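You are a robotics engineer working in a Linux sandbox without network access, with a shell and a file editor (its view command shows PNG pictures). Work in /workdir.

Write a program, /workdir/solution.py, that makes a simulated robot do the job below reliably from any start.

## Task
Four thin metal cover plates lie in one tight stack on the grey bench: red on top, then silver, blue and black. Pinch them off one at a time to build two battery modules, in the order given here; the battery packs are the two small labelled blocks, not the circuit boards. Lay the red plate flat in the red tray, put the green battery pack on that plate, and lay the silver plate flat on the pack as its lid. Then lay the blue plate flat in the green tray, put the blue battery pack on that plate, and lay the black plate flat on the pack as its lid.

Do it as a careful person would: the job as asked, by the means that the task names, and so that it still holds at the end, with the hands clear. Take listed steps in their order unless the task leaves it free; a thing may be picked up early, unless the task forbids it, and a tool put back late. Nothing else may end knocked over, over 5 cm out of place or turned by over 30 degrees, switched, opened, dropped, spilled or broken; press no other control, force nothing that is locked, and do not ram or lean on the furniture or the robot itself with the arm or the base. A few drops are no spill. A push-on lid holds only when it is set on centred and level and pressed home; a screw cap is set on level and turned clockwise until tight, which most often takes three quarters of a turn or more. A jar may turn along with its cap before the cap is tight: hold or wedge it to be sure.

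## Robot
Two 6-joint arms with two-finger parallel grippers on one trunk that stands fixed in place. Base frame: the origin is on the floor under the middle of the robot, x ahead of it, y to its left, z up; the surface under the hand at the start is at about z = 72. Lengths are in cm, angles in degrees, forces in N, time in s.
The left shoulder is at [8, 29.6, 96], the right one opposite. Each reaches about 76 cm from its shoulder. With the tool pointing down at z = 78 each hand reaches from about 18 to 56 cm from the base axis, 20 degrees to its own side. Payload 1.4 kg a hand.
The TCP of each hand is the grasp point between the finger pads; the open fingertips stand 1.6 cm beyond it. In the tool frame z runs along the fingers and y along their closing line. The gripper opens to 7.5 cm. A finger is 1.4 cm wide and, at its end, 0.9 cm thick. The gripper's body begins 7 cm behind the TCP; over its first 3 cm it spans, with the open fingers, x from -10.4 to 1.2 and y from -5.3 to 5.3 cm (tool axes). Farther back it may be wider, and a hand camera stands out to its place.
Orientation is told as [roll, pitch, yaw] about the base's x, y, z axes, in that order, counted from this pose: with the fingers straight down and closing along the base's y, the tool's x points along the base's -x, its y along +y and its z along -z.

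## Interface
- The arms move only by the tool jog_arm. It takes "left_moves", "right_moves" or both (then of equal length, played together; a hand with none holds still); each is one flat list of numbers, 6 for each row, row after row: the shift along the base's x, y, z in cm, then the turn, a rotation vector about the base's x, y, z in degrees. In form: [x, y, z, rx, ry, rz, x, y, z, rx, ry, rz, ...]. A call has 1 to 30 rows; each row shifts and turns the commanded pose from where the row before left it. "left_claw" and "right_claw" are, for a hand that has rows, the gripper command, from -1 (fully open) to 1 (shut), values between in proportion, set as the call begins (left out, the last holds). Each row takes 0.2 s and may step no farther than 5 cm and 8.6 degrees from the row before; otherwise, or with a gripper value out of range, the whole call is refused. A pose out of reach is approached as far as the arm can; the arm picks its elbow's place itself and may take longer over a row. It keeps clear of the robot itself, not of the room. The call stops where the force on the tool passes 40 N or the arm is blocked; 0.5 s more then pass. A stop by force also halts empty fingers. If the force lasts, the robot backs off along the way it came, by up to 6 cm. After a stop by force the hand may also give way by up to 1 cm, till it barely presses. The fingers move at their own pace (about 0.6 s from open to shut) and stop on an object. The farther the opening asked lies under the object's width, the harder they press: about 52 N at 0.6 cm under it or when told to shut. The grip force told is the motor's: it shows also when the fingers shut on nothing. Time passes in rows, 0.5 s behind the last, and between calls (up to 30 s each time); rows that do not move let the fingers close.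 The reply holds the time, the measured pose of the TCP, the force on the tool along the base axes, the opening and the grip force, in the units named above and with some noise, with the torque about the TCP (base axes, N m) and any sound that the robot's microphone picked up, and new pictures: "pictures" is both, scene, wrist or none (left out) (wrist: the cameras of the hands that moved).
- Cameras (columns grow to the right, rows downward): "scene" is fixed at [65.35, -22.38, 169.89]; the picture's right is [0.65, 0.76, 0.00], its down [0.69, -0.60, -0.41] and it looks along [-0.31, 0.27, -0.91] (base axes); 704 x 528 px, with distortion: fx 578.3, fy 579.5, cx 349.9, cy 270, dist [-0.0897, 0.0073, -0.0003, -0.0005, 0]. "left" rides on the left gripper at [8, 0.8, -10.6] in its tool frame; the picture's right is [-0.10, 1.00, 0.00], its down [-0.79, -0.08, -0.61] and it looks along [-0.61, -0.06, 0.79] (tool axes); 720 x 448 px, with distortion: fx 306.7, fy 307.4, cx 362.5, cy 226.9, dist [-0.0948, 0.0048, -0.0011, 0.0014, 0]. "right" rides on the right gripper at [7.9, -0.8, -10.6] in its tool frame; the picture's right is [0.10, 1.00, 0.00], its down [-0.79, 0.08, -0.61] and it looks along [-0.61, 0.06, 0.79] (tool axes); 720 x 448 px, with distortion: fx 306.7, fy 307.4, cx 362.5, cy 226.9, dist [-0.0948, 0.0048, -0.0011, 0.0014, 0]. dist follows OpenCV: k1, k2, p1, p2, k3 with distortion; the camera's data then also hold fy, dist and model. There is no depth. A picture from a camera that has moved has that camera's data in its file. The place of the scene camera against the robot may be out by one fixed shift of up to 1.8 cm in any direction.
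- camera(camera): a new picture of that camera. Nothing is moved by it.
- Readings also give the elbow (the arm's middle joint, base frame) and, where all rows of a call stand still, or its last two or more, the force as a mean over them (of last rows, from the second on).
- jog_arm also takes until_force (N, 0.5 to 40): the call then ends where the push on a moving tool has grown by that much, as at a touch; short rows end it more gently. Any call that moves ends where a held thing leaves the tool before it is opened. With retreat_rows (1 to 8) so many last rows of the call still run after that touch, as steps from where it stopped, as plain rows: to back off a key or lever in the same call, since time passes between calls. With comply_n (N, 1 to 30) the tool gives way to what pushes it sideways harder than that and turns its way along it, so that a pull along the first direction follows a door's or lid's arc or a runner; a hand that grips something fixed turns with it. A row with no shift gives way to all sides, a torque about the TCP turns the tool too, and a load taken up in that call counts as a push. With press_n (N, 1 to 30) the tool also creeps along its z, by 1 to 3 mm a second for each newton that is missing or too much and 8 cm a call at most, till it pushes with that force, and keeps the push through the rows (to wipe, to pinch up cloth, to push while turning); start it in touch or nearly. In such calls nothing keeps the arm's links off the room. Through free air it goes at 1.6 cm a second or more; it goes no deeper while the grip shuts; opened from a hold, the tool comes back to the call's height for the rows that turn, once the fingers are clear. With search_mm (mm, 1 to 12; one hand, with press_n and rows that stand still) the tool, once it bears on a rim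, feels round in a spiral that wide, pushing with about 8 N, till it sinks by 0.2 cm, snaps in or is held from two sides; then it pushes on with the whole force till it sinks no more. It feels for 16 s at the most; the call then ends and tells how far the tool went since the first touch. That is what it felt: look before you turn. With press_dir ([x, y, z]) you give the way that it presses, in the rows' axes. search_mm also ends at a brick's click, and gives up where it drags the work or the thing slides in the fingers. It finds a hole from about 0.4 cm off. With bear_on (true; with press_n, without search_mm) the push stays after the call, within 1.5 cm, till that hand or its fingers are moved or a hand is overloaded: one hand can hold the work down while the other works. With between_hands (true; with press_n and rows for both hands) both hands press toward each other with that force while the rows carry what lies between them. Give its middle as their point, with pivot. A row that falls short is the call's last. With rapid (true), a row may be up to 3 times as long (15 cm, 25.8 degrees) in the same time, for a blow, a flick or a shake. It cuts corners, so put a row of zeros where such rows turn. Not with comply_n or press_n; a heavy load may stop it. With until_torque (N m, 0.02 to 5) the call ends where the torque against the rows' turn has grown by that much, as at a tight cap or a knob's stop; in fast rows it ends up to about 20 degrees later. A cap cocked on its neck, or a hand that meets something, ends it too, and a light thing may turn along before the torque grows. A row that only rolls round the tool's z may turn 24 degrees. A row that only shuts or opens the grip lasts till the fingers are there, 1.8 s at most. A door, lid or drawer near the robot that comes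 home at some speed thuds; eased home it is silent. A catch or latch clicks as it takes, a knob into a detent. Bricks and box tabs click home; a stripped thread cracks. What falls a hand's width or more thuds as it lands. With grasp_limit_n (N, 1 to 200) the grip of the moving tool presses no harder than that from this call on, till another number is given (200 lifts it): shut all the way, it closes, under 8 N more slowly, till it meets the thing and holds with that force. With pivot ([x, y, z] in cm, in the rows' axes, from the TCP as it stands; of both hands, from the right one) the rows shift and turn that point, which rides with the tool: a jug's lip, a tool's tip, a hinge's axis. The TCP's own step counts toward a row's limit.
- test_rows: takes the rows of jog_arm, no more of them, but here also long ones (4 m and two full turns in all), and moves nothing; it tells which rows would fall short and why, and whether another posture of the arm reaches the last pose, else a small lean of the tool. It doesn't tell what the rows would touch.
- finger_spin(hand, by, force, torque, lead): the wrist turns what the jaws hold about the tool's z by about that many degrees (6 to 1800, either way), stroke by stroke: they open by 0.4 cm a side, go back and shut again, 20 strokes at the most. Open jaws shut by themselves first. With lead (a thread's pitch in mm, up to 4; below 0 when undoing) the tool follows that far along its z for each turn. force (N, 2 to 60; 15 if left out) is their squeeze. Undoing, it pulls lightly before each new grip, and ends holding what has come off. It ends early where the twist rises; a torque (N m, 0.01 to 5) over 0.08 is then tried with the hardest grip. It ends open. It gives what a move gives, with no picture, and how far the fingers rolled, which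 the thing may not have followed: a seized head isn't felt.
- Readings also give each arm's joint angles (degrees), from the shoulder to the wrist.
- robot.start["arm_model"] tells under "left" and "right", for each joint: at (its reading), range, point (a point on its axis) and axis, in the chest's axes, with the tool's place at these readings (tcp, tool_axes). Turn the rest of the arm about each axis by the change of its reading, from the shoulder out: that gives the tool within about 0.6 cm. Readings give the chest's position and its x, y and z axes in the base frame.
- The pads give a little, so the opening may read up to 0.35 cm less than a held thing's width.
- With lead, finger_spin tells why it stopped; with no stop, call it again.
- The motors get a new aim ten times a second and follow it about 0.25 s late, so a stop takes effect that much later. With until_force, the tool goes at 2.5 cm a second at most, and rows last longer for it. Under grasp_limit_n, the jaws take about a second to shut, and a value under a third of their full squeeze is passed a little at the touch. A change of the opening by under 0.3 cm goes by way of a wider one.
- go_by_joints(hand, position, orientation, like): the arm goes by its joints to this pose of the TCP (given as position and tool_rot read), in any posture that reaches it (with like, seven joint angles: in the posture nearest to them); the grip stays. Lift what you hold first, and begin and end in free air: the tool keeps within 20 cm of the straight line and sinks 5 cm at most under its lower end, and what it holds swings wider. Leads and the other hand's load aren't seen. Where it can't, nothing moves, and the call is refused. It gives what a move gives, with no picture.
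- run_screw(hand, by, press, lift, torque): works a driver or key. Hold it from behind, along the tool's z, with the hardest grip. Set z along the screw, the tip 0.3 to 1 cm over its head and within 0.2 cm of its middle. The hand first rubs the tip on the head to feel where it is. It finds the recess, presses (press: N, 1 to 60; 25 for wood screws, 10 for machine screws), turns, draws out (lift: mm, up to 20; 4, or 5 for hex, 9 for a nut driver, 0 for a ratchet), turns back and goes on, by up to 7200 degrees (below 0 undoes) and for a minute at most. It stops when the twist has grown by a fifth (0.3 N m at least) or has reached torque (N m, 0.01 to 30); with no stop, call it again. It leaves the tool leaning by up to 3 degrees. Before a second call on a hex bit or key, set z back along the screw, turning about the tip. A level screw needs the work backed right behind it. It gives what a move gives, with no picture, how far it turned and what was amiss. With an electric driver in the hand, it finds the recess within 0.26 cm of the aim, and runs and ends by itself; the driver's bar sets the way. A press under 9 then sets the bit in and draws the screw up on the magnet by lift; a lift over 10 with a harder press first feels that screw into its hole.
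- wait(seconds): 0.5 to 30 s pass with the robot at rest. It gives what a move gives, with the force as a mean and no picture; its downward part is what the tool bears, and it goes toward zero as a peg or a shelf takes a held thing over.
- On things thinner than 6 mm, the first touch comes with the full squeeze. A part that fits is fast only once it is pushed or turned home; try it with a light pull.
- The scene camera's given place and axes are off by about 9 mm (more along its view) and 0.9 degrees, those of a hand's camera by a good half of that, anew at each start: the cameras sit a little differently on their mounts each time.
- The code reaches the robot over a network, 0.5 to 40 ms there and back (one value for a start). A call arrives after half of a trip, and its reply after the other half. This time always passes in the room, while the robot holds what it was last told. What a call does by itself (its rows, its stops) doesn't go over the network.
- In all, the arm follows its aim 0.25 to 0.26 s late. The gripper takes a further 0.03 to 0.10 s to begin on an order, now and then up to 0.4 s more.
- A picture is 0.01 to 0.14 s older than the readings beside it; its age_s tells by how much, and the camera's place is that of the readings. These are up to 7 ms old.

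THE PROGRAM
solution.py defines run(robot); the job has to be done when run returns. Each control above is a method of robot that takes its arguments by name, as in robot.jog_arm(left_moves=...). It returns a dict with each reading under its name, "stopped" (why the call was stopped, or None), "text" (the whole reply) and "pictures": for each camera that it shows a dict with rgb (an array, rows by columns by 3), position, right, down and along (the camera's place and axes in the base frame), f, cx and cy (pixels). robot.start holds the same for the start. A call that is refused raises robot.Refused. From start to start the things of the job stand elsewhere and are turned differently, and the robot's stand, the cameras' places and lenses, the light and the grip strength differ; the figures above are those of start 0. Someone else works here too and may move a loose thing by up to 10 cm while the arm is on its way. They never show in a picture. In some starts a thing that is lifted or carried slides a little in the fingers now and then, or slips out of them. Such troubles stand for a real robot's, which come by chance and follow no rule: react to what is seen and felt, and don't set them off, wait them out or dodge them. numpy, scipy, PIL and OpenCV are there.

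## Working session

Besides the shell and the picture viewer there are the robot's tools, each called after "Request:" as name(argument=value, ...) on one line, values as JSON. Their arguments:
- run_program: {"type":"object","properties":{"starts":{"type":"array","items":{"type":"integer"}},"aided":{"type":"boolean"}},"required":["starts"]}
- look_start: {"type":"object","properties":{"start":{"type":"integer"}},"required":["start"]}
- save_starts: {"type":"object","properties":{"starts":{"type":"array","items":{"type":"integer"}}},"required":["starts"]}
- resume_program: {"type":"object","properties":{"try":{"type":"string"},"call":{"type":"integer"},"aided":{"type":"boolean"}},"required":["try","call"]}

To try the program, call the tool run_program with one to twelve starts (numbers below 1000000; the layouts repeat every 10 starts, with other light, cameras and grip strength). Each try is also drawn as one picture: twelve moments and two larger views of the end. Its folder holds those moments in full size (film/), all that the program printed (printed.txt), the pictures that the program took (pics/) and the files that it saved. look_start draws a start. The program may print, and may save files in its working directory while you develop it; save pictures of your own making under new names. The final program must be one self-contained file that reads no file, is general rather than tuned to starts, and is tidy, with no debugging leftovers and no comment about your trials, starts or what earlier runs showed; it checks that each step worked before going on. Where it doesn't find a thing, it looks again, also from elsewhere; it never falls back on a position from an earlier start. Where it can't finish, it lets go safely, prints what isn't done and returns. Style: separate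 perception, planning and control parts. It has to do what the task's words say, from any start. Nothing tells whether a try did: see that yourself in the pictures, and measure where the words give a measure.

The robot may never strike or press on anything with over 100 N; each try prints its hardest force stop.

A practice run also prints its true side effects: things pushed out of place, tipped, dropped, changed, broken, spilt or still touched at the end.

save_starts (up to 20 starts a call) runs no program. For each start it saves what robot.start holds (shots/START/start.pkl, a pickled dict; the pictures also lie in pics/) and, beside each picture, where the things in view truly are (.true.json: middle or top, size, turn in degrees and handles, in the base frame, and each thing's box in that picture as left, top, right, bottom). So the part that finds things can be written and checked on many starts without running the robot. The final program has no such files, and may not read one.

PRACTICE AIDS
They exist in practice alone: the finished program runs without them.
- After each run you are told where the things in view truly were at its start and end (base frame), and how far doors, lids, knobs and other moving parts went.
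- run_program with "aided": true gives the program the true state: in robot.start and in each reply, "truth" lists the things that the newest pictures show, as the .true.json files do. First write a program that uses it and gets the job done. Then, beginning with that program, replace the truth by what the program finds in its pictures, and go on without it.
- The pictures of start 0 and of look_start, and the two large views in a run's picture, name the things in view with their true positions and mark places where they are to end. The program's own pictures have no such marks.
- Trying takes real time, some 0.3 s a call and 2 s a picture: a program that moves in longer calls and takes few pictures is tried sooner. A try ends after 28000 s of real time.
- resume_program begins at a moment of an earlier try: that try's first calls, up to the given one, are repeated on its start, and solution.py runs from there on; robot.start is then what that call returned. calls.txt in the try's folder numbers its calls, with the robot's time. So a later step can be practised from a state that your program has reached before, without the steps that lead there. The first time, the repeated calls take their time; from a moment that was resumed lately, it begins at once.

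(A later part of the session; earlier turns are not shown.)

```bash
cd /workdir; ls; wc -l src/*.py dev/*.py; cat build.sh; cat src/80_handling.py
```

```text
__pycache__
bak
build.sh
dev
pics
runs
shots
solution.py
src
start0
    36 src/00_head.py
   166 src/10_geometry.py
   103 src/20_views.py
   243 src/30_outlines.py
   160 src/40_calibration.py
   292 src/50_world.py
   278 src/60_planning.py
   161 src/70_control.py
   228 src/80_handling.py
   177 src/90_job.py
    19 dev/a1.py
    37 dev/a2.py
    28 dev/a3.py
    29 dev/a4.py
    16 dev/a5.py
    13 dev/a6.py
    18 dev/a7.py
    11 dev/b1.py
    17 dev/b2.py
    22 dev/b3.py
    33 dev/b4.py
    42 dev/base.py
    11 dev/c1.py
    26 dev/c2.py
    13 dev/c3.py
     8 dev/c4.py
    10 dev/c5.py
    56 dev/cov.py
    19 dev/d1.py
    23 dev/drop.py
    22 dev/e1.py
    23 dev/e2.py
    28 dev/e3.py
   101 dev/e4.py
    16 dev/e5.py
    13 dev/e6.py
    30 dev/e7.py
    39 dev/e8.py
     9 dev/ed.py
    59 dev/hook.py
    26 dev/kin.py
    46 dev/load.py
    16 dev/p1.py
     8 dev/p2.py
    27 dev/rec.py
    59 dev/sil.py
     5 dev/sv.py
    14 dev/t1.py
    11 dev/t2.py
     7 dev/t3.py
    28 dev/t4.py
    13 dev/t5.py
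    22 dev/t6.py
    11 dev/t7.py
    86 dev/vis.py
    50 dev/xlib.py
  3064 total
#!/bin/bash
cd /workdir; cat src/[0-9]*.py "$@" > solution.py; python3 -m py_compile solution.py && echo built


@dataclass
class Load:
    """What a hand holds, how, and where it came from."""

    thing: Thing
    grip: Grip
    origin: Pose


class Worker:
    """Looks at things, takes them and sets them down, with one arm at a time."""

    PARKED = {"left": Pose.level(30, 48, BENCH_Z + 18, 30), "right": Pose.level(30, -48, BENCH_Z + 18, -30)}

    def __init__(self, robot, world, planner):
        self.robot, self.world, self.planner = robot, world, planner
        self.arms = {side: Arm(robot, world.calibration.models[side]) for side in SIDES}
        self.tip_errors = {side: [] for side in SIDES}
        self.deeper = 0.0
        self.arm = self.load = None

    def get_ready(self):
        """Parks both arms."""
        for arm in self.arms.values():
            self.arm = arm
            self.park()
            arm.anchor()

    def go(self, side, hand):
        """Brings a hand there over the top of all things, with the other arm out of the way."""
        arm = self.arms[side]
        if self.arm is not arm:
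            self.park()
        self.arm = arm
        if arm.hand.p[2] < CARRY_Z - 0.6:
            arm.lift(CARRY_Z + 1 - arm.hand.p[2])
        shunned = [thing.pose.p for thing in self.world.known if self.load and thing.shape is not TRAY]
        arm.follow(self.planner.route(side, arm.joints, arm.joints_for(hand), shunned))

    def park(self):
        if self.arm:
            self.go(self.arm.side, self.PARKED[self.arm.side])
            self.arm = None

    def survey(self):
        """The scene camera's view, with both arms out of it."""
        self.park()
        view = View("scene", self.robot.camera(camera="scene")["pictures"]["scene"])
        self.world.calibration.place(view)
        return view

    def look(self):
        """The working hand's view, made true by the trays in it."""
        arm = self.arm
        view = View(arm.side, self.robot.camera(camera=arm.side)["pictures"][arm.side], arm.joints)
        self.world.calibration.place(view)
        solids = hand_solids(arm.opening)
        if self.load:
            solids.append(self.load.grip.holding.inverse @ self.load.thing.shape.body)
        view = view.behind([arm.hand @ solid for solid in solids], 7)
        self.world.watch_trays(view, arm.hand)
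        return view

    def sight(self, thing):
        """Brings the thing's pose up to date; one that is not about where it was has to be found anew."""
        before = thing.pose
        seen = self.world.update(self.look(), thing)
        change = before.step_to(thing.pose)
        if not seen or np.linalg.norm(change[:3]) > 1.5 or np.linalg.norm(change[3:]) > 10:
            thing.whereabouts = area_around(thing.pose.p, 4 if seen else 11)
            raise Setback(f"{thing} is not where it was")

    def tip_error(self):
        """By how much the hand is taken to be higher than it is, as far as it has been felt."""
        return np.median(self.tip_errors[self.arm.side] or [-0.1])

    def approach(self, thing, side, offset, opening):
        """Comes down, looking, to just over a pose in the thing's axes."""
        hand = thing.pose @ offset
        self.go(side, hand.raised(max(CARRY_Z + 1.5 - hand.p[2], 3.5)))
        self.arm.set_opening(opening)
        self.sight(thing)
        self.arm.slide((thing.pose @ offset).raised(2.5))
        self.sight(thing)
        self.planner.tried[thing].append((side, offset))

    def touch(self, thing, tip, hand, error):
        """Sets one fingertip on the thing; returns a measure of how high over its top the tip is taken to be."""
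        arm = self.arm
        arm.set_opening(2 * abs(tip[1]))
        goal = (thing.pose @ hand).raised(error)
        arm.slide(goal.raised(1.2), goal.raised(0.1))
        give, joints = arm.feel_down(), arm.joints
        arm.lift(1.2)
        return lambda: (thing.pose.inverse @ arm.model.hand(joints) @ tip)[2] + give - thing.shape.size[2]

    def felt_pose(self, plate, grip):
        """The pose for closing on the plate, made true by touching its face with each finger."""
        right, left = self.planner.touches(plate, grip)
        right_error = self.touch(plate, *right, self.tip_error())
        left_error = self.touch(plate, *left, right_error())
        if abs(right_error() - self.tip_error()) > 0.25:
            right_error = self.touch(plate, *right, right_error())
        self.arm.set_opening(plate.shape.opening)
        self.sight(plate)
        slope, error = np.polyfit([right[0][1], left[0][1]], [right_error(), left_error()], 1)
        if abs(slope) > 0.07:
            raise Setback(f"{plate} does not feel as it looks")
        self.tip_errors[self.arm.side].append(error)
        return plate.pose @ grip.closing.raised(error) @ Pose(R=attitude(0, 0, np.degrees(slope)))

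    def pinch(self, plate, grip):
        """Closes the fingers on the edges of a plate, above whatever it lies on."""
        arm, stacked = self.arm, self.world.plate_under(plate)
        goal = self.felt_pose(plate, grip).raised(-self.deeper if stacked else -0.02)
        arm.land(goal, higher=0.035, lower=0.03 if stacked else 0.1)
        arm.set_opening(plate.shape.size[1] - 0.3)
        if stacked and not arm.holds:
            self.deeper = min(self.deeper + 0.02, 0.06)
        drift = arm.hand.p[2] - goal.p[2]
        return drift < 0.07 and (drift > -0.06 or not stacked)

    def clasp(self, thing, grip):
        """Closes the fingers on the sides of a thing that leaves room for them."""
        arm = self.arm
        if not self.tip_errors[arm.side] and len(self.world.firm_spots(thing, thing.pose)):
            error = self.touch(thing, *self.planner.touches(thing, grip)[0], self.tip_error())
            arm.set_opening(thing.shape.opening)
            self.sight(thing)
            self.tip_errors[arm.side].append(error())
        play = 0.17 if thing.shape is PLATE else 0.3
        arm.land((thing.pose @ grip.closing).raised(self.tip_error()), higher=play, lower=play)
        arm.set_opening(thing.shape.size[1] - 0.5)
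        return abs(arm.opening - thing.shape.size[1]) < 0.45

    def left_behind(self, plate, thoroughly):
        """Whether the plate that lay under the load still shows in its place or, at a thorough look, near it."""
        if self.world.face_shows(self.look(), plate):
            return True
        if thoroughly:
            self.go(self.arm.side, self.planner.standoff(self.arm.side, self.arm.hand.raised(1), 6.5))
        return thoroughly and self.world.seek(self.look(), plate, area_around(plate.pose.p, 9))

    def take(self, thing, grip):
        """Grips the thing and lifts it, and it alone, to the carrying height."""
        self.approach(thing, grip.side, grip.closing, thing.shape.opening)
        arm, under = self.arm, self.world.plate_under(thing)
        if not (self.pinch(thing, grip) if grip.shallow else self.clasp(thing, grip)) or not arm.holds:
            raise Setback(f"the fingers did not close well on {thing}")
        origin = thing.pose
        along, _, up = origin.inverse @ arm.hand.raised(-self.tip_error()).p - grip.closing.p
        holding = grip.holding.shifted([along, 0, up + self.tip_error()])
        self.load = Load(thing, replace(grip, holding=holding, spin=arm.joints[5]), origin)
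        self.world.lift(thing)
        arm.lift(max(CARRY_Z - origin.p[2], 1.5) + 4 * np.sin(np.radians(origin.tilt)))
        if under and grip.shallow and not self.left_behind(under, thoroughly=len(self.planner.tried[thing]) > 1):
            self.deeper = max(self.deeper - 0.02, -0.06)
            raise Setback(f"{under} did not stay behind")
        self.planner.tried[thing].clear()

    def over(self, goal):
        """The hand's poses with the load at the carrying height over a goal, and at that goal."""
        cost, goal = self.planner.facing(self.load.grip, goal)
        if np.isinf(cost):
            raise Setback(f"the place for {self.load.thing} is out of reach")
        hand = goal @ self.load.grip.holding
        return hand.raised(max(CARRY_Z - goal.p[2], 1.5)), hand

    def carry(self, under, offset):
        """Brings the load up to its place on another thing, following that if it has been moved."""
        for sideways in (0, 6.5, -6.5):
            before, side = under.pose, self.arm.side
            self.go(side, self.planner.standoff(side, self.over(before @ offset)[0], sideways))
            view = self.look()
            seen = under.known if under.shape is TRAY else self.world.update(view, under)
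            if seen and before.distance(under.pose) < 2.5:
                return
        under.whereabouts = area_around(under.pose.p, 11)
        raise Setback(f"{under} is not where it was")

    def set_down(self, goal):
        """Lowers the load at a goal until it is borne, lets go, and looks how it lies."""
        arm, thing = self.arm, self.load.thing
        above, hand = self.over(goal)
        if above.distance(arm.hand) > 9 or abs(wrapped(above.yaw - arm.hand.yaw)) > 20:
            self.go(arm.side, above)
        arm.slide(above, hand.raised(1.0))
        arm.slide(hand.raised(0.1))
        arm.feel_down()
        arm.relax()
        self.world.put(thing, self.world.rest(thing, arm.hand @ self.load.grip.holding.inverse))
        self.let_go()
        arm.lift(4.5)
        arm.set_opening(FULL_OPENING)
        self.sight(thing)

    def let_go(self):
        self.arm.set_opening(self.load.thing.shape.size[1] + (0.6 if self.load.grip.shallow else 1.2))
        self.load = None

    def drag(self, thing, side, offset, end):
        """Slides the thing, by the fingertips on its top, to where it can be gripped."""
        self.approach(thing, side, offset, 0.6)
        arm, start = self.arm, (thing.pose @ offset).raised(self.tip_error())
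        arm.slide(start.raised(0.2))
        arm.feel_down()
        if arm.hand.p[2] > start.p[2] + 0.55:
            raise Setback(f"the fingers did not get down to {thing}")
        thing.whereabouts = area_around(end.p, 4)
        arm.rub((end @ offset).p - (thing.pose @ offset).p)
        arm.lift(5)
        self.planner.tried[thing].clear()

    def recover(self):
        """Frees the hand after a setback: a load goes back whence it came, a lost one is noted."""
        arm, load = self.arm, self.load
        if load and arm.holds:
            try:
                self.set_down(load.origin)
            except Setback as setback:
                print(setback)
        if self.load:
            load.thing.whereabouts = area_around(arm.hand.p, 9.5)
            self.let_go()
        elif arm and arm.hand.p[2] < CARRY_Z - 0.6:
            arm.set_opening(min(arm.opening + 1.2, FULL_OPENING))
```

```bash
cd /workdir; cat src/90_job.py; cat src/70_control.py
```

```text
# ---------------------------------------------------------------------------
# The job
# ---------------------------------------------------------------------------

class Job:
    """Works on the first step that is not done, again and again, until all are seen to be done."""

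    PATIENCE = 24
    CALIBRATION_LOOKS = ((14, -75, 0), (11, -30, 25), (11, 0, 0), (9, 45, 0), (9, 90, 0))

    def __init__(self, robot):
        self.world = World(robot.start)
        self.planner = Planner(self.world)
        self.worker = Worker(robot, self.world, self.planner)
        trays, packs, plates = self.world.trays, self.world.packs, self.world.plates
        self.modules = [(trays["red"], plates["red"], packs["green"], plates["silver"]),
                        (trays["green"], plates["blue"], packs["blue"], plates["black"])]
        self.steps = [step for module in self.modules for step in zip(module[1:], module)]
        self.uncalibrated, self.drags, self.stuck = list(SIDES), Counter(), []

    def open_steps(self):
        return [(thing, under) for thing, under in self.steps
                if not (thing.known and under.known and self.world.in_place(thing, under))]

    def calibrate(self, side):
        """Looks at the tray on the arm's side from several postures."""
        sign = 1 if side == "left" else -1
        tray = max(self.world.trays.values(), key=lambda tray: sign * tray.pose.p[1])
        for height, turn, lean in self.CALIBRATION_LOOKS:
            hand = self.planner.viewpoint(side, tray.pose.p, height, sign * turn, lean)
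            if hand and tray.known:
                self.worker.go(side, hand)
                self.worker.look()
        if tray.known:
            self.uncalibrated.remove(side)

    def confirm(self, thing):
        """Looks at the thing and its neighbours from close by; it counts as lost if it does not show."""
        side = "left" if thing.pose.p[1] > 0 else "right"
        for turn in (0, 60, -60):
            hand = self.planner.viewpoint(side, thing.pose.p, 9, turn)
            if hand:
                self.worker.go(side, hand)
                view = self.worker.look()
                if self.world.update(view, thing):
                    self.world.review(view, thing)
                    return True
        thing.whereabouts = area_around(thing.pose.p, 11)
        return False

    def searches(self, area):
        """Views, and the areas to search in them: first where a thing is likeliest, then everywhere."""
        for part in (BENCH_AREA,) if area is BENCH_AREA else (area, BENCH_AREA):
            if part is BENCH_AREA:
                yield self.worker.survey(), part
            for side, hand in self.planner.sweep(part):
                self.worker.go(side, hand)
                self.worker.arm.set_opening(FULL_OPENING)
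                yield self.worker.look(), overlap(part, area_around(hand.p, 20))

    def find(self, thing):
        if not any(self.world.seek(view, thing, area) and self.confirm(thing)
                   for view, area in self.searches(thing.whereabouts)):
            raise Lost(f"{thing} is nowhere to be seen")

    def set_aside(self, thing, grips, onward=None):
        """Lays the thing on a bare spot of the bench: out of the way, or within reach of a goal."""
        near = thing.pose.p if onward is None else (thing.pose.p + onward.p) / 2
        spot, grip = self.planner.spare_place(self.worker.survey(), thing, grips, near, onward)
        if spot is None:
            raise Setback(f"there is no spare place for {thing}")
        self.take(thing, grip)
        self.worker.set_down(spot)

    def place_on(self, under, thing, grips):
        """Where the thing belongs, in the axes of what is to bear it."""
        if under.shape is not TRAY:
            return Pose().raised(under.shape.size[2])
        later = next(module[2:] for module in self.modules if module[0] is under)
        parts = [(thing, grips)] + [(part, self.planner.grips(part, part.pose)) for part in later if part.known]
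        place = self.planner.module_place(under, parts)
        if place is None:
            raise Setback(f"there is no room in {under}")
        return under.pose.inverse @ place

    def take(self, thing, grip):
        self.worker.take(thing, grip)
        self.drags[thing] = 0
        self.stuck = [other for other in self.stuck if other is not thing]

    def loosen(self, thing, grips):
        """Drags a thing that is hard to grip, or else clears a pack next to it; tells whether it did either."""
        misses = len(self.planner.tried[thing]) * (0.5 if thing.stacked_on else 1.3)
        hardship = misses + min((grip.risk for grip in grips), default=np.inf)
        if hardship < 2.8 + 2 * self.drags[thing]:
            return False
        plan = self.planner.drag(self.worker.survey(), thing)
        if plan:
            self.drags[thing] += 1
            self.worker.drag(thing, *plan)
            return True
        for pack in self.world.packs.values():
            if hardship > 8 and pack is not thing and pack.pose.distance(thing.pose) < 10 and not self.world.load(pack):
                self.stuck.append(thing)
                self.set_aside(pack, self.planner.grips(pack, pack.pose))
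                return True
        if not grips:
            raise Setback(f"there is no way to take {thing}")
        return False

    def work_on(self, thing, under):
        """Makes one move toward laying the thing on the other."""
        in_the_way = set(self.stuck + self.world.load(thing) + self.world.load(under)) - {thing}
        moved = max(in_the_way, key=lambda other: other.layer, default=thing)
        grips = self.planner.grips(moved, moved.pose)
        if self.loosen(moved, grips):
            return
        if in_the_way:
            self.set_aside(moved, grips)
            return
        offset = self.place_on(under, thing, grips)
        grip = self.planner.transfer(grips, under.pose @ offset, self.planner.RELAY_COST + grips[0].cost)[1]
        if grip is None:
            self.set_aside(thing, grips, under.pose @ offset)
            return
        self.take(thing, grip)
        self.worker.carry(under, offset)
        if self.open_steps()[0] != (thing, under):
            raise Setback(f"{under} has been disturbed")
        self.worker.set_down(under.pose @ offset)

    def advance(self):
        """Does the next thing that there is to do; tells whether the job is seen to be done."""
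        lost = [thing for thing in [*self.world.trays.values(), *(step[0] for step in self.steps)] if not thing.known]
        if self.uncalibrated and not any(thing.shape is TRAY for thing in lost):
            self.calibrate(self.uncalibrated[0])
        elif lost:
            self.find(lost[0])
        elif self.open_steps():
            self.work_on(*self.open_steps()[0])
        else:
            return all([self.confirm(module[-1]) for module in self.modules]) and not self.open_steps()
        return False

    def begin(self):
        self.worker.get_ready()
        view = self.worker.survey()
        for thing in [*self.world.trays.values(), *self.world.packs.values(), self.world.plates["red"]]:
            self.world.seek(view, thing, BENCH_AREA)

    def attempt(self, action):
        """Frees the hand and tries an action; a setback is only told, as the next look shows what it has left."""
        try:
            self.worker.recover()
            return action()
        except Setback as setback:
            print(setback)
            return None

    def run(self):
        fewest_open, patience = len(self.steps), self.PATIENCE
        self.attempt(self.begin)
        try:
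            while patience and not self.attempt(self.advance):
                patience = self.PATIENCE if len(self.open_steps()) < fewest_open else patience - 1
                fewest_open = min(fewest_open, len(self.open_steps()))
        except Lost as loss:
            print(loss)
        self.attempt(self.worker.park)
        for thing, under in self.open_steps():
            print(f"Not done: {thing} on {under}.")


def run(robot):
    Job(robot).run()


# ---------------------------------------------------------------------------
# Control
# ---------------------------------------------------------------------------

class Arm:
    """Moves one hand to true poses, aiming each joint beyond its goal by what friction holds it back."""

    FRICTION = np.array([0.25, 0.65, 0.45, 0.3, 0.2, 0.2])
    GIVE = 0.05
    SHOULDER = np.array([0.0, 1.0, 0.0, 0.0, 0.0, 0.0])

    def __init__(self, robot, model):
        self.robot, self.model, self.chain, self.side = robot, model, model.chain, model.chain.side
        self.read(robot.start)
        self.aim = self.joints
        self.lag, self.lag_joints, self.landings = np.zeros(6), np.zeros(6), 0

    def read(self, reading):
        self.reading = reading
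        self.joints = self.chain.read_joints(reading)
        self.opening = reading[self.side + "_opening"]
        self.squeeze = reading[self.side + "_grasp_force"]

    def tool_at(self, joints):
        return self.chain.forward(joints)[0] @ Chain.TOOL_IN_HAND

    @property
    def hand(self):
        return self.model.hand(self.joints)

    @property
    def holds(self):
        return self.squeeze > 4 and self.opening > 1.5

    def joints_for(self, hand):
        joints = self.model.joints_for(hand)
        if joints is None or (joints < self.chain.limits[:, 0]).any() or (joints > self.chain.limits[:, 1]).any():
            raise Setback(f"a pose is out of the {self.side} arm's reach")
        return joints

    def call(self, control, **arguments):
        try:
            self.read(control(**arguments))
        except self.robot.Refused as refusal:
            self.aim = self.joints
            raise Setback(f"the {self.side} arm refused: {refusal}") from refusal

    def send(self, aims, **options):
        """Commands these joint angles one after the other."""
        rows = []
        for aim in aims:
            step = self.tool_at(self.aim).step_to(self.tool_at(aim))
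            count = int(max(np.linalg.norm(step[:3]) / 4.8, np.linalg.norm(step[3:]) / 8.3)) + 1
            rows += [step / count] * count
            self.aim = aim
        for first in range(0, len(rows), 30):
            moves, held = {self.side + "_moves": np.ravel(rows[first:first + 30]).tolist()}, self.holds
            self.call(self.robot.jog_arm, **moves, **options)
            if self.reading["stopped"] or "out of reach" in self.reading["text"]:
                self.aim = self.joints
                raise Setback(f"the {self.side} arm stopped: {self.reading['stopped'] or 'out of reach'}")
            if held and not self.holds and not options:
                raise Setback(f"the {self.side} hand lost its load")

    def anchor(self):
        """Sets the robot's commanded pose outright, so that it is known from here on."""
        hand = self.chain.forward(self.aim)[0]
        yaw, pitch, roll = Rotation.from_matrix(hand.R).as_euler("ZYX", degrees=True)
        self.call(self.robot.go_by_joints, hand=self.side, position=self.tool_at(self.aim).p.tolist(),
                  orientation=[roll, pitch, yaw], like=np.insert(self.aim, 2, 0).tolist())

    def aims_along(self, path, speed):
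        """Aims that ease along a path of joint angles at up to that many cm a row."""
        tools = [self.tool_at(joints) for joints in path]
        steps = np.array([before.step_to(after) for before, after in zip(tools, tools[1:])])
        efforts = np.maximum(np.linalg.norm(steps[:, :3], axis=1), np.linalg.norm(steps[:, 3:], axis=1) / 2.2)
        marks = np.r_[0, np.cumsum(efforts + 1e-6)]
        shares = (1 - np.cos(np.linspace(0, np.pi, int(1.57 * marks[-1] / speed) + 4))) / 2
        joints = np.transpose([np.interp(shares * marks[-1], marks, angles) for angles in np.transpose(path)])
        senses = np.clip(np.diff(joints, axis=0) / np.diff(shares)[:, None] / 0.6, -1, 1)
        return list(joints[1:] + self.FRICTION * senses)

    def follow(self, path):
        """Swings along a path of joint angles."""
        aims = self.aims_along(path, speed=4.5)
        self.send(aims + aims[-1:])

    def line(self, start, goal):
        """Joint angles along the straight line between two poses."""
        step = start.step_to(goal)
        return [self.joints_for(Pose(start.p + share * step[:3], rotation(share * step[3:]) @ start.R))
                for share in np.linspace(0, 1, 6)]

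    def slide(self, *goals):
        """Goes through poses along straight lines, the last at a gentler pace."""
        aims = []
        for start, goal in zip((self.hand, *goals), goals):
            aims += self.aims_along(self.line(start, goal), speed=1.2 if goal is goals[-1] else 2.5)
        self.send(aims + aims[-1:])

    def hop(self, goal):
        """Rises 2 cm over a pose and comes down on it, always alike, so that the joints lag alike."""
        joints = self.joints_for(goal)
        rise = self.joints_for(goal.raised(2)) - joints
        if not self.landings or np.abs(joints - self.lag_joints).max() > 8:
            self.lag, self.landings = -self.FRICTION * np.clip(rise / 0.6, -1, 1), 0
        self.lag_joints = joints
        low = joints + self.lag
        top = low + rise - 1.2 * self.SHOULDER
        clear = self.aim + rise / 2 - 1.2 * self.SHOULDER
        descent = [low + share * rise for share in (0.75, 0.5, 0.25, 0, 0, 0)]
        self.send([clear, top, top, *descent, low - 0.65 * self.lag])
        return joints - self.joints

    def land(self, goal, higher, lower):
        """Hops onto a pose, learning the lag, until the hand rests no more than so much higher or lower."""
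        held_up = 0
        for _ in range(20):
            shortfall = self.hop(goal)
            self.landings += 1
            self.lag = self.lag + shortfall * max(1 / self.landings, 0.25)
            height = self.hand.p[2] - goal.p[2]
            if -lower < height < higher and self.hand.distance(goal) < 0.28:
                return
            held_up = held_up + 1 if height > higher else 0
            if held_up > 4:
                break
        self.landings = 0
        raise Setback(f"the {self.side} hand does not settle")

    def feel_down(self):
        """Lowers the hand, by the shoulder alone, until something bears it; tells how far the arm gives."""
        step = 0.55 * self.SHOULDER / abs(self.chain.forward(self.joints)[1][2, 1])
        for _ in range(4):
            before = self.hand
            self.send([self.aim + step] * 2)
            if self.hand.p[2] > before.p[2] - 0.15:
                return self.GIVE * (self.aim - self.joints - self.FRICTION) @ self.SHOULDER
        raise Setback(f"the {self.side} hand felt nothing beneath it")

    def rub(self, shift):
        """Moves the hand by this shift, aiming farther by what it will lag, while the shoulder bears down."""
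        goal = self.hand.shifted(shift * (1 + 0.5 / np.linalg.norm(shift)))
        aims = self.aims_along(self.line(self.hand, goal), speed=0.6)
        self.send([aim + 0.9 * self.SHOULDER for aim in aims + aims[-1:]])

    def relax(self):
        """Takes the push off the shoulder."""
        self.send([self.aim + self.SHOULDER * (self.joints - self.aim - 0.3)] * 2)

    def lift(self, height):
        """Rises from a touch, at first by the shoulder alone so as to drag nothing along."""
        goal = self.hand.raised(height)
        self.send([self.aim + self.SHOULDER * (self.joints - self.aim - angle) for angle in (0.5, 1.0, 1.5)])
        self.slide(goal)

    def set_opening(self, opening):
        claw = float(np.clip(1 - 2 * opening / FULL_OPENING, -1, 1))
        self.send([self.aim], **{self.side + "_claw": claw})
```

```bash
cd /workdir; cat src/60_planning.py
```

```text
# ---------------------------------------------------------------------------
# Planning
# ---------------------------------------------------------------------------

@dataclass
class Grip:
    """A way to take a thing across its width: the hand, in the thing's axes, as it closes and as it holds."""

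    closing: Pose
    holding: Pose
    shallow: bool
    risk: float
    side: str = None
    strain: float = 0.0
    spin: float = 0.0

    @property
    def cost(self):
        return self.risk + self.strain


class Planner:
    """Chooses grips, places, viewpoints and routes that the arms reach without strain."""

    RELAY_COST = 9.0
    CLEARANCE = 0.35
    FINGER_SECTIONS = ((0.0, -0.4, 0.3, 0.55), (0.9, -0.9, 1.1, 0.8), (2.2, -1.0, 1.4, 1.0), (3.6, -1.1, 1.8, 1.3))
    HAND_CORNERS = np.array([[x, y, z] for (x, z), y in product(((10.4, 8.6), (-10.5, 10.0)), (-4.0, 4.0))])

    def __init__(self, world):
        self.world, self.models = world, world.calibration.models
        self.tried = defaultdict(list)

    def strain(self, side, hand):
        """How near this pose is to the ends of the arm's reach (infinite beyond), and the wrist's spin."""
        model = self.models[side]
        joints = model.joints_for(hand)
        if joints is None or not 29 < joints[2] < 150:
            return np.inf, 0.0
        if (joints < model.chain.limits[:, 0] + 4).any() or (joints > model.chain.limits[:, 1] - 4).any():
            return np.inf, 0.0
        return (max(0, 50 - joints[2]) / 18) ** 2 + (max(0, abs(joints[5]) - 95) / 20) ** 2, joints[5]

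    def column_strain(self, side, hand):
        """The same for coming down to this pose from above."""
        strain, spin = self.strain(side, hand)
        return (strain if np.isinf(strain) else max(strain, self.strain(side, hand.raised(6))[0])), spin

    def has_room(self, hands, gaps, obstacles, margin=0.0):
        """Whether the hand clears the obstacles at each pose, while its fingers move between two gaps."""
        fingers = np.array([[x, sign * y, z] for z, back, front, thickness in self.FINGER_SECTIONS
                            for x in np.linspace(back - margin, front + margin, 6) for sign in (-1, 1)
                            for y in np.linspace(gaps[0] / 2, gaps[1] / 2 + thickness + margin, 7)])
        points = np.array([hand @ fingers for hand in hands])
        lowest = np.array([(hand @ self.HAND_CORNERS)[:, 2].min() for hand in hands])
        return (points[..., 2] > ground(points, obstacles) - 0.05).all(1) & (lowest > BENCH_Z + 3.5)

    def repeats(self, thing, side, hand):
        """How often the hand has been about there, in the thing's axes, in vain."""
        return sum(other_side == side and other.distance(hand) < 0.5 and abs(wrapped(other.yaw - hand.yaw)) < 20
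                   for other_side, other in self.tried[thing])

    @staticmethod
    def plate_grips(plain):
        """Grips on a plate's edges, each finger reaching just beneath its face or well beyond it."""
        _, width, thickness = PLATE.size
        reaches = (PINCH_DEPTH, 0.4, 0.65)
        depths = zip(reaches, reaches) if plain else product(reaches, repeat=2)
        places, leans = ((0,), (0, 7, 14)) if plain else (np.arange(-4, 5) * 0.8, (0, 7, 14, -12, 24, -24))
        for (right, left), along, lean in product(depths, places, leans):
            shallow = min(right, left) == PINCH_DEPTH
            if not shallow or 0 <= lean <= 14 and abs(along) < 3:
                roll = np.degrees((right - left) / width)
                tips = Pose([along, 0, thickness - (right + left) / 2], attitude(0, lean, roll))
                hand = tips @ Pose([TIP_EDGE * np.sign(lean), 0, 0])
                askew = np.array([lean / 6, along / 1.2, roll / 3] if shallow else [lean / 16, along / 2.4, roll / 5])
                yield Grip(hand, hand, shallow, askew @ askew + 0.65 - min(right, left))

    @staticmethod
    def pack_grips(plain):
        """Grips on a pack's sides; a rolled hand reaches farther, and the pack turns to its fingers."""
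        places, rolls = ((0,), (0,)) if plain else ((0, 1.5, -1.5), (0, 7, -7, 14, -14, 19, -19))
        for along, lean, roll in product(places, (0, 8, 16, 24, 31), rolls):
            holding = Pose([along + 0.8 * np.tan(np.radians(lean)), 0, 0.6 + lean / 150], attitude(0, lean))
            closing = holding.raised(2.0 * np.sin(np.radians(abs(roll)))) @ Pose(R=attitude(0, 0, roll))
            yield Grip(closing, holding, False, (lean / 20) ** 2 + (along / 1.2) ** 2 + (roll / 8) ** 2)

    def grips(self, thing, pose, plain=False):
        """The grips, or just the plain ones, with which the arms can take the thing there, the easiest first."""
        shape, obstacles, grips = thing.shape, self.world.around(thing), []
        can_feel = pose.tilt < 12 and len(self.world.firm_spots(thing, pose)) > 0
        ways = [replace(grip, closing=turn @ grip.closing, holding=turn @ grip.holding)
                for grip in (self.plate_grips if shape is PLATE else self.pack_grips)(plain)
                for turn in (Pose(), Pose().turned(180)) if can_feel or not grip.shallow]
        deepest = [(pose @ grip.closing).raised(0 if grip.shallow or shape is PACK else -0.25) for grip in ways]
        fitting, roomy = (self.has_room(deepest, (shape.size[1] - 0.6, shape.opening), obstacles, margin)
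                          for margin in (0, self.CLEARANCE))
        for (grip, at_ease), side in product(compress(zip(ways, roomy), fitting), SIDES):
            strain, spin = self.column_strain(side, pose @ grip.closing)
            if np.isfinite(strain):
                risk = grip.risk + 3 * (not at_ease) + 3 * (grip.shallow and pose.tilt > 1)
                strain += 0 if plain else self.repeats(thing, side, grip.closing)
                grips.append(replace(grip, risk=risk, side=side, strain=strain, spin=spin))
        return sorted(grips, key=lambda grip: grip.cost)

    def touches(self, plate, grip):
        """For each finger, where its tip is in the hand, and the hand, in the plate's axes, as it alone touches."""
        spots, closing = self.world.firm_spots(plate, plate.pose), grip.closing
        lean = np.degrees(np.arcsin(closing.R[2, 0]))
        across = attitude(closing.yaw)[:, 1]
        if not len(spots):
            raise Setback(f"{plate} would tip at a touch")
        touches = []
        for sign in (-1, 1):
            spot = spots[np.linalg.norm(spots - closing.p - 1.3 * sign * across, axis=1).argmin()]
            half = np.clip((PLATE.opening / 2 + sign * spot @ across) / 2, 0.8, 2.2)
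            tip = np.array([-TIP_EDGE * np.sign(round(lean)), sign * half, 0])
            touches.append((tip, Pose(spot, attitude(closing.yaw, lean, -2.5 * sign)) @ Pose(-tip)))
        return touches

    def facing(self, grip, goal):
        """The cost of bringing a held thing to the goal the easier way round, and the goal turned that way."""
        options = []
        for turned in (goal, goal.turned(180)):
            strain, spin = self.column_strain(grip.side, turned @ grip.holding)
            options.append((strain + abs(spin - grip.spin) / 200, turned))
        return min(options, key=lambda option: option[0])

    def transfer(self, grips, goal, limit=np.inf):
        """The cost, under a limit, of the best of these grips for bringing a thing to the goal, and that grip."""
        best, tried = (limit, None), set()
        for grip in grips:
            key = grip.side, grip.holding.p.tobytes(), grip.holding.R.tobytes()
            if grip.cost < best[0] and key not in tried:
                tried.add(key)
                cost = grip.cost + self.facing(grip, goal)[0]
                best = (cost, grip) if cost < best[0] else best
        return best

    def module_place(self, tray, parts):
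        """The pose in the tray at which the parts, each given with its grips, are stacked most easily."""
        places = [((along / 4) ** 2 + (across / 1.8) ** 2 + (0.8 if yaw % 90 else 0),
                   tray.pose @ Pose.level(along, across, TRAY_FLOOR, yaw))
                  for along, across, yaw in product((0, 2, -2, 4.3, -4.3), (0, 1.4, -1.4), range(0, 180, 15))]
        plate, best, lowest = parts[0][0], None, 8 * self.RELAY_COST
        for cost, place in sorted(places, key=lambda option: option[0]):
            if cost >= lowest:
                break
            room = np.vstack([place @ PLATE.footprint(0.8), place @ ring(2.0, PLATE.opening + 2.2, 0.05, 0.0)])
            if np.abs(ground(room, self.world.around(plate)) - place.p[2]).max() > 0.15:
                continue
            goal = place
            for thing, grips in parts:
                direct, grip = self.transfer(grips, goal, min(self.RELAY_COST, lowest - cost))
                cost += direct
                if grip is None and cost < lowest:
                    cost += self.transfer(self.grips(thing, goal, plain=True), goal, lowest - cost)[0]
                goal = goal.raised(thing.shape.size[2])
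            if cost < lowest:
                best, lowest = place, cost
        return best

    def spare_place(self, view, thing, grips, near, onward=None):
        """A bare spot of the bench, and a grip for it, from which an arm can bring the thing on to a goal."""
        cluttered, surroundings = self.world.clutter(view), self.world.known
        points = [np.array([x, y, BENCH_Z]) for x, y in product(range(27, 58, 3), range(-42, 43, 3))]
        best, lowest = (None, None), np.inf
        for point, yaw in product(sorted(points, key=lambda point: np.linalg.norm(point - near)), (0, 45, 90, 135)):
            spot, detour = Pose(point, attitude(yaw)), np.linalg.norm(point - near) / 10
            if detour >= lowest:
                break
            room = spot @ thing.shape.footprint(2.0)
            if (ground(room, surroundings) > BENCH_Z).any() or cluttered(room):
                continue
            cost, grip = self.transfer(grips, spot, min(lowest - detour, 3 * self.RELAY_COST))
            if grip and onward:
                cost += self.transfer(self.grips(thing, spot, plain=True), onward)[0]
            if grip and detour + cost < lowest:
                best, lowest = (spot, grip), detour + cost
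        return best

    def slides(self, thing):
        """Costs and halfway and end poses of the straight ways along which the thing slides, never uphill."""
        least = 6 if self.tried[thing] else 1.5
        for heading in range(0, 360, 20):
            way, stations = attitude(heading)[:, 0], []
            for distance in np.arange(0, 12.1, 0.5):
                stations.append(self.world.rest(thing, thing.pose.shifted(way * distance)))
                if stations[-1].p[2] > min(station.p[2] for station in stations) + 0.06:
                    break
                if distance in (2, 3, 4, 5.5, 7.5, 9.5, 12):
                    yield max(distance, 2 * least - distance) / 4, stations[len(stations) // 2], stations[-2]

    def rubbing_hand(self, thing, halfway, end):
        """The cost, the arm and its fingertips' pose, in the thing's axes, that best slide the thing to the end."""
        pose, (length, width, height) = thing.pose, thing.shape.size
        way = (end.p - pose.p) / end.distance(pose)
        lead = (way @ pose.R - 10 * pose.R[2])[:2] * (1 if thing.shape is PLATE else -1)
        ideal = np.r_[lead / np.abs(lead / [length / 2 - 1.3, width / 2 - 1.3]).max(), height]
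        firm = self.world.firm_spots(thing, pose)
        spots = [ideal, np.array([0, 0, height]), ideal * [1, -1, 1], ideal * [-1, 1, 1]]
        options = []
        for spot, lean, yaw in product(spots, (0, 15, 30), range(0, 360, 30)):
            spot = firm[np.linalg.norm(firm - spot, axis=1).argmin()] if len(firm) else spot
            hands = [Pose(station @ spot, attitude(yaw, lean)) for station in (pose, halfway, end)]
            options.append((np.linalg.norm(spot - ideal) / 3 + lean / 15, hands))
        best = (np.inf, None, None)
        for cost, hands in sorted(options, key=lambda option: option[0]):
            raised = [hand.raised(0.4) for hand in hands]
            if cost < best[0] and self.has_room(raised, (0, 0.6), self.world.around(thing), self.CLEARANCE).all():
                for side in SIDES:
                    offset = pose.inverse @ hands[0]
                    strain = max(self.column_strain(side, hand)[0] for hand in hands[::2])
                    total = cost + strain + 2 * self.repeats(thing, side, offset)
                    best = (total, side, offset) if total < best[0] else best
        return best

    def drag(self, view, thing):
        """The arm, its fingertips' pose on the thing, and where it slides the thing so that it can be gripped."""
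        cluttered, best, lowest = self.world.clutter(view), None, 30
        for cost, halfway, end in sorted(self.slides(thing), key=lambda slide: slide[0]):
            if cost < lowest and not any(cluttered(pose @ thing.shape.footprint(0.8)) for pose in (halfway, end)):
                cost += min((grip.risk + grip.strain / 3 for grip in self.grips(thing, end, plain=True)), default=15)
                effort, side, offset = self.rubbing_hand(thing, halfway, end) if cost < lowest else (np.inf, None, None)
                if cost + effort < lowest:
                    best, lowest = (side, offset, end), cost + effort
        return best

    def heading(self, side, point):
        """The yaw at which the arm reaches straight out to this point."""
        x, y, _ = point - self.models[side].shoulder.p
        return np.degrees(np.arctan2(y, x))

    def viewpoint(self, side, point, height, turn=0.0, lean=0.0):
        """A pose at that height, turned and leaning about as asked, from which the camera sees the point."""
        for ahead, extra, swing in product((0, 4, 8, 12, 18, 24), (0, 15), (0, 20, -20, 45, -45, 90, -90)):
            level = Pose.level(*point[:2], BENCH_Z + height, self.heading(side, point) + turn + swing)
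            hand = level @ Pose([4 - ahead, 0, 0], attitude(0, lean + extra))
            if self.strain(side, hand)[0] < 1.5:
                return hand
        return None

    def sweep(self, area):
        """Arms and poses from which the hands' cameras see an area bit by bit, its middle first."""
        xs, ys = (np.linspace(low, high, 2 * int((high - low) / step) + 3)[1::2]
                  for (low, high), step in zip(area, (10, 18)))
        points = sorted(product(xs, ys), key=lambda point: np.linalg.norm(point - area.mean(1)))
        for turn, (x, y) in product((0, 70), points):
            side = "left" if y > 0 else "right"
            hand = self.viewpoint(side, np.array([x, y, BENCH_Z]), 13, turn * np.sign(y))
            if hand:
                yield side, hand

    def standoff(self, side, hand, sideways):
        """A pose a little beyond this one, and so far to the side, from which the camera sees under a load."""
        options = [hand.shifted(attitude(hand.yaw) @ [beyond, part * sideways, 0])
                   for part, beyond in product((1, 0.5, 0), (2.5, 1.2, 0))]
        return next((pose for pose in options if self.strain(side, pose)[0] < 3), hand)

    def route(self, side, start, end, shunned=()):
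        """Joint angles along an even way between two postures, bowed away from some points if it can be."""
        model, shares = self.models[side], np.linspace(0, 1, 13)
        plain = np.linspace(start, end, len(shares))
        hands = [model.hand(joints) for joints in plain]
        heights = np.linspace(hands[0].p[2], hands[-1].p[2], len(shares))
        chord = hands[-1].p - hands[0].p
        best, lowest = plain, np.inf
        for bow in (0, 0.1, -0.1, 0.2, -0.2, 0.3, -0.3):
            bowed = [Pose([*(hand.p[:2] + bow * np.sin(np.pi * share) * chord[1::-1] * [1, -1]), height], hand.R)
                     for hand, share, height in zip(hands, shares, heights)][1:-1]
            nearness = sum(max(0, 9 - hand.distance(Pose(point))) ** 2 for hand, point in product(bowed, shunned))
            if nearness + 40 * abs(bow) < lowest:
                path = [model.joints_for(hand) for hand in bowed]
                if all(joints is not None and 25 < joints[2] < 153 for joints in path):
                    best, lowest = [start, *path, end], nearness + 40 * abs(bow)
        return best
```

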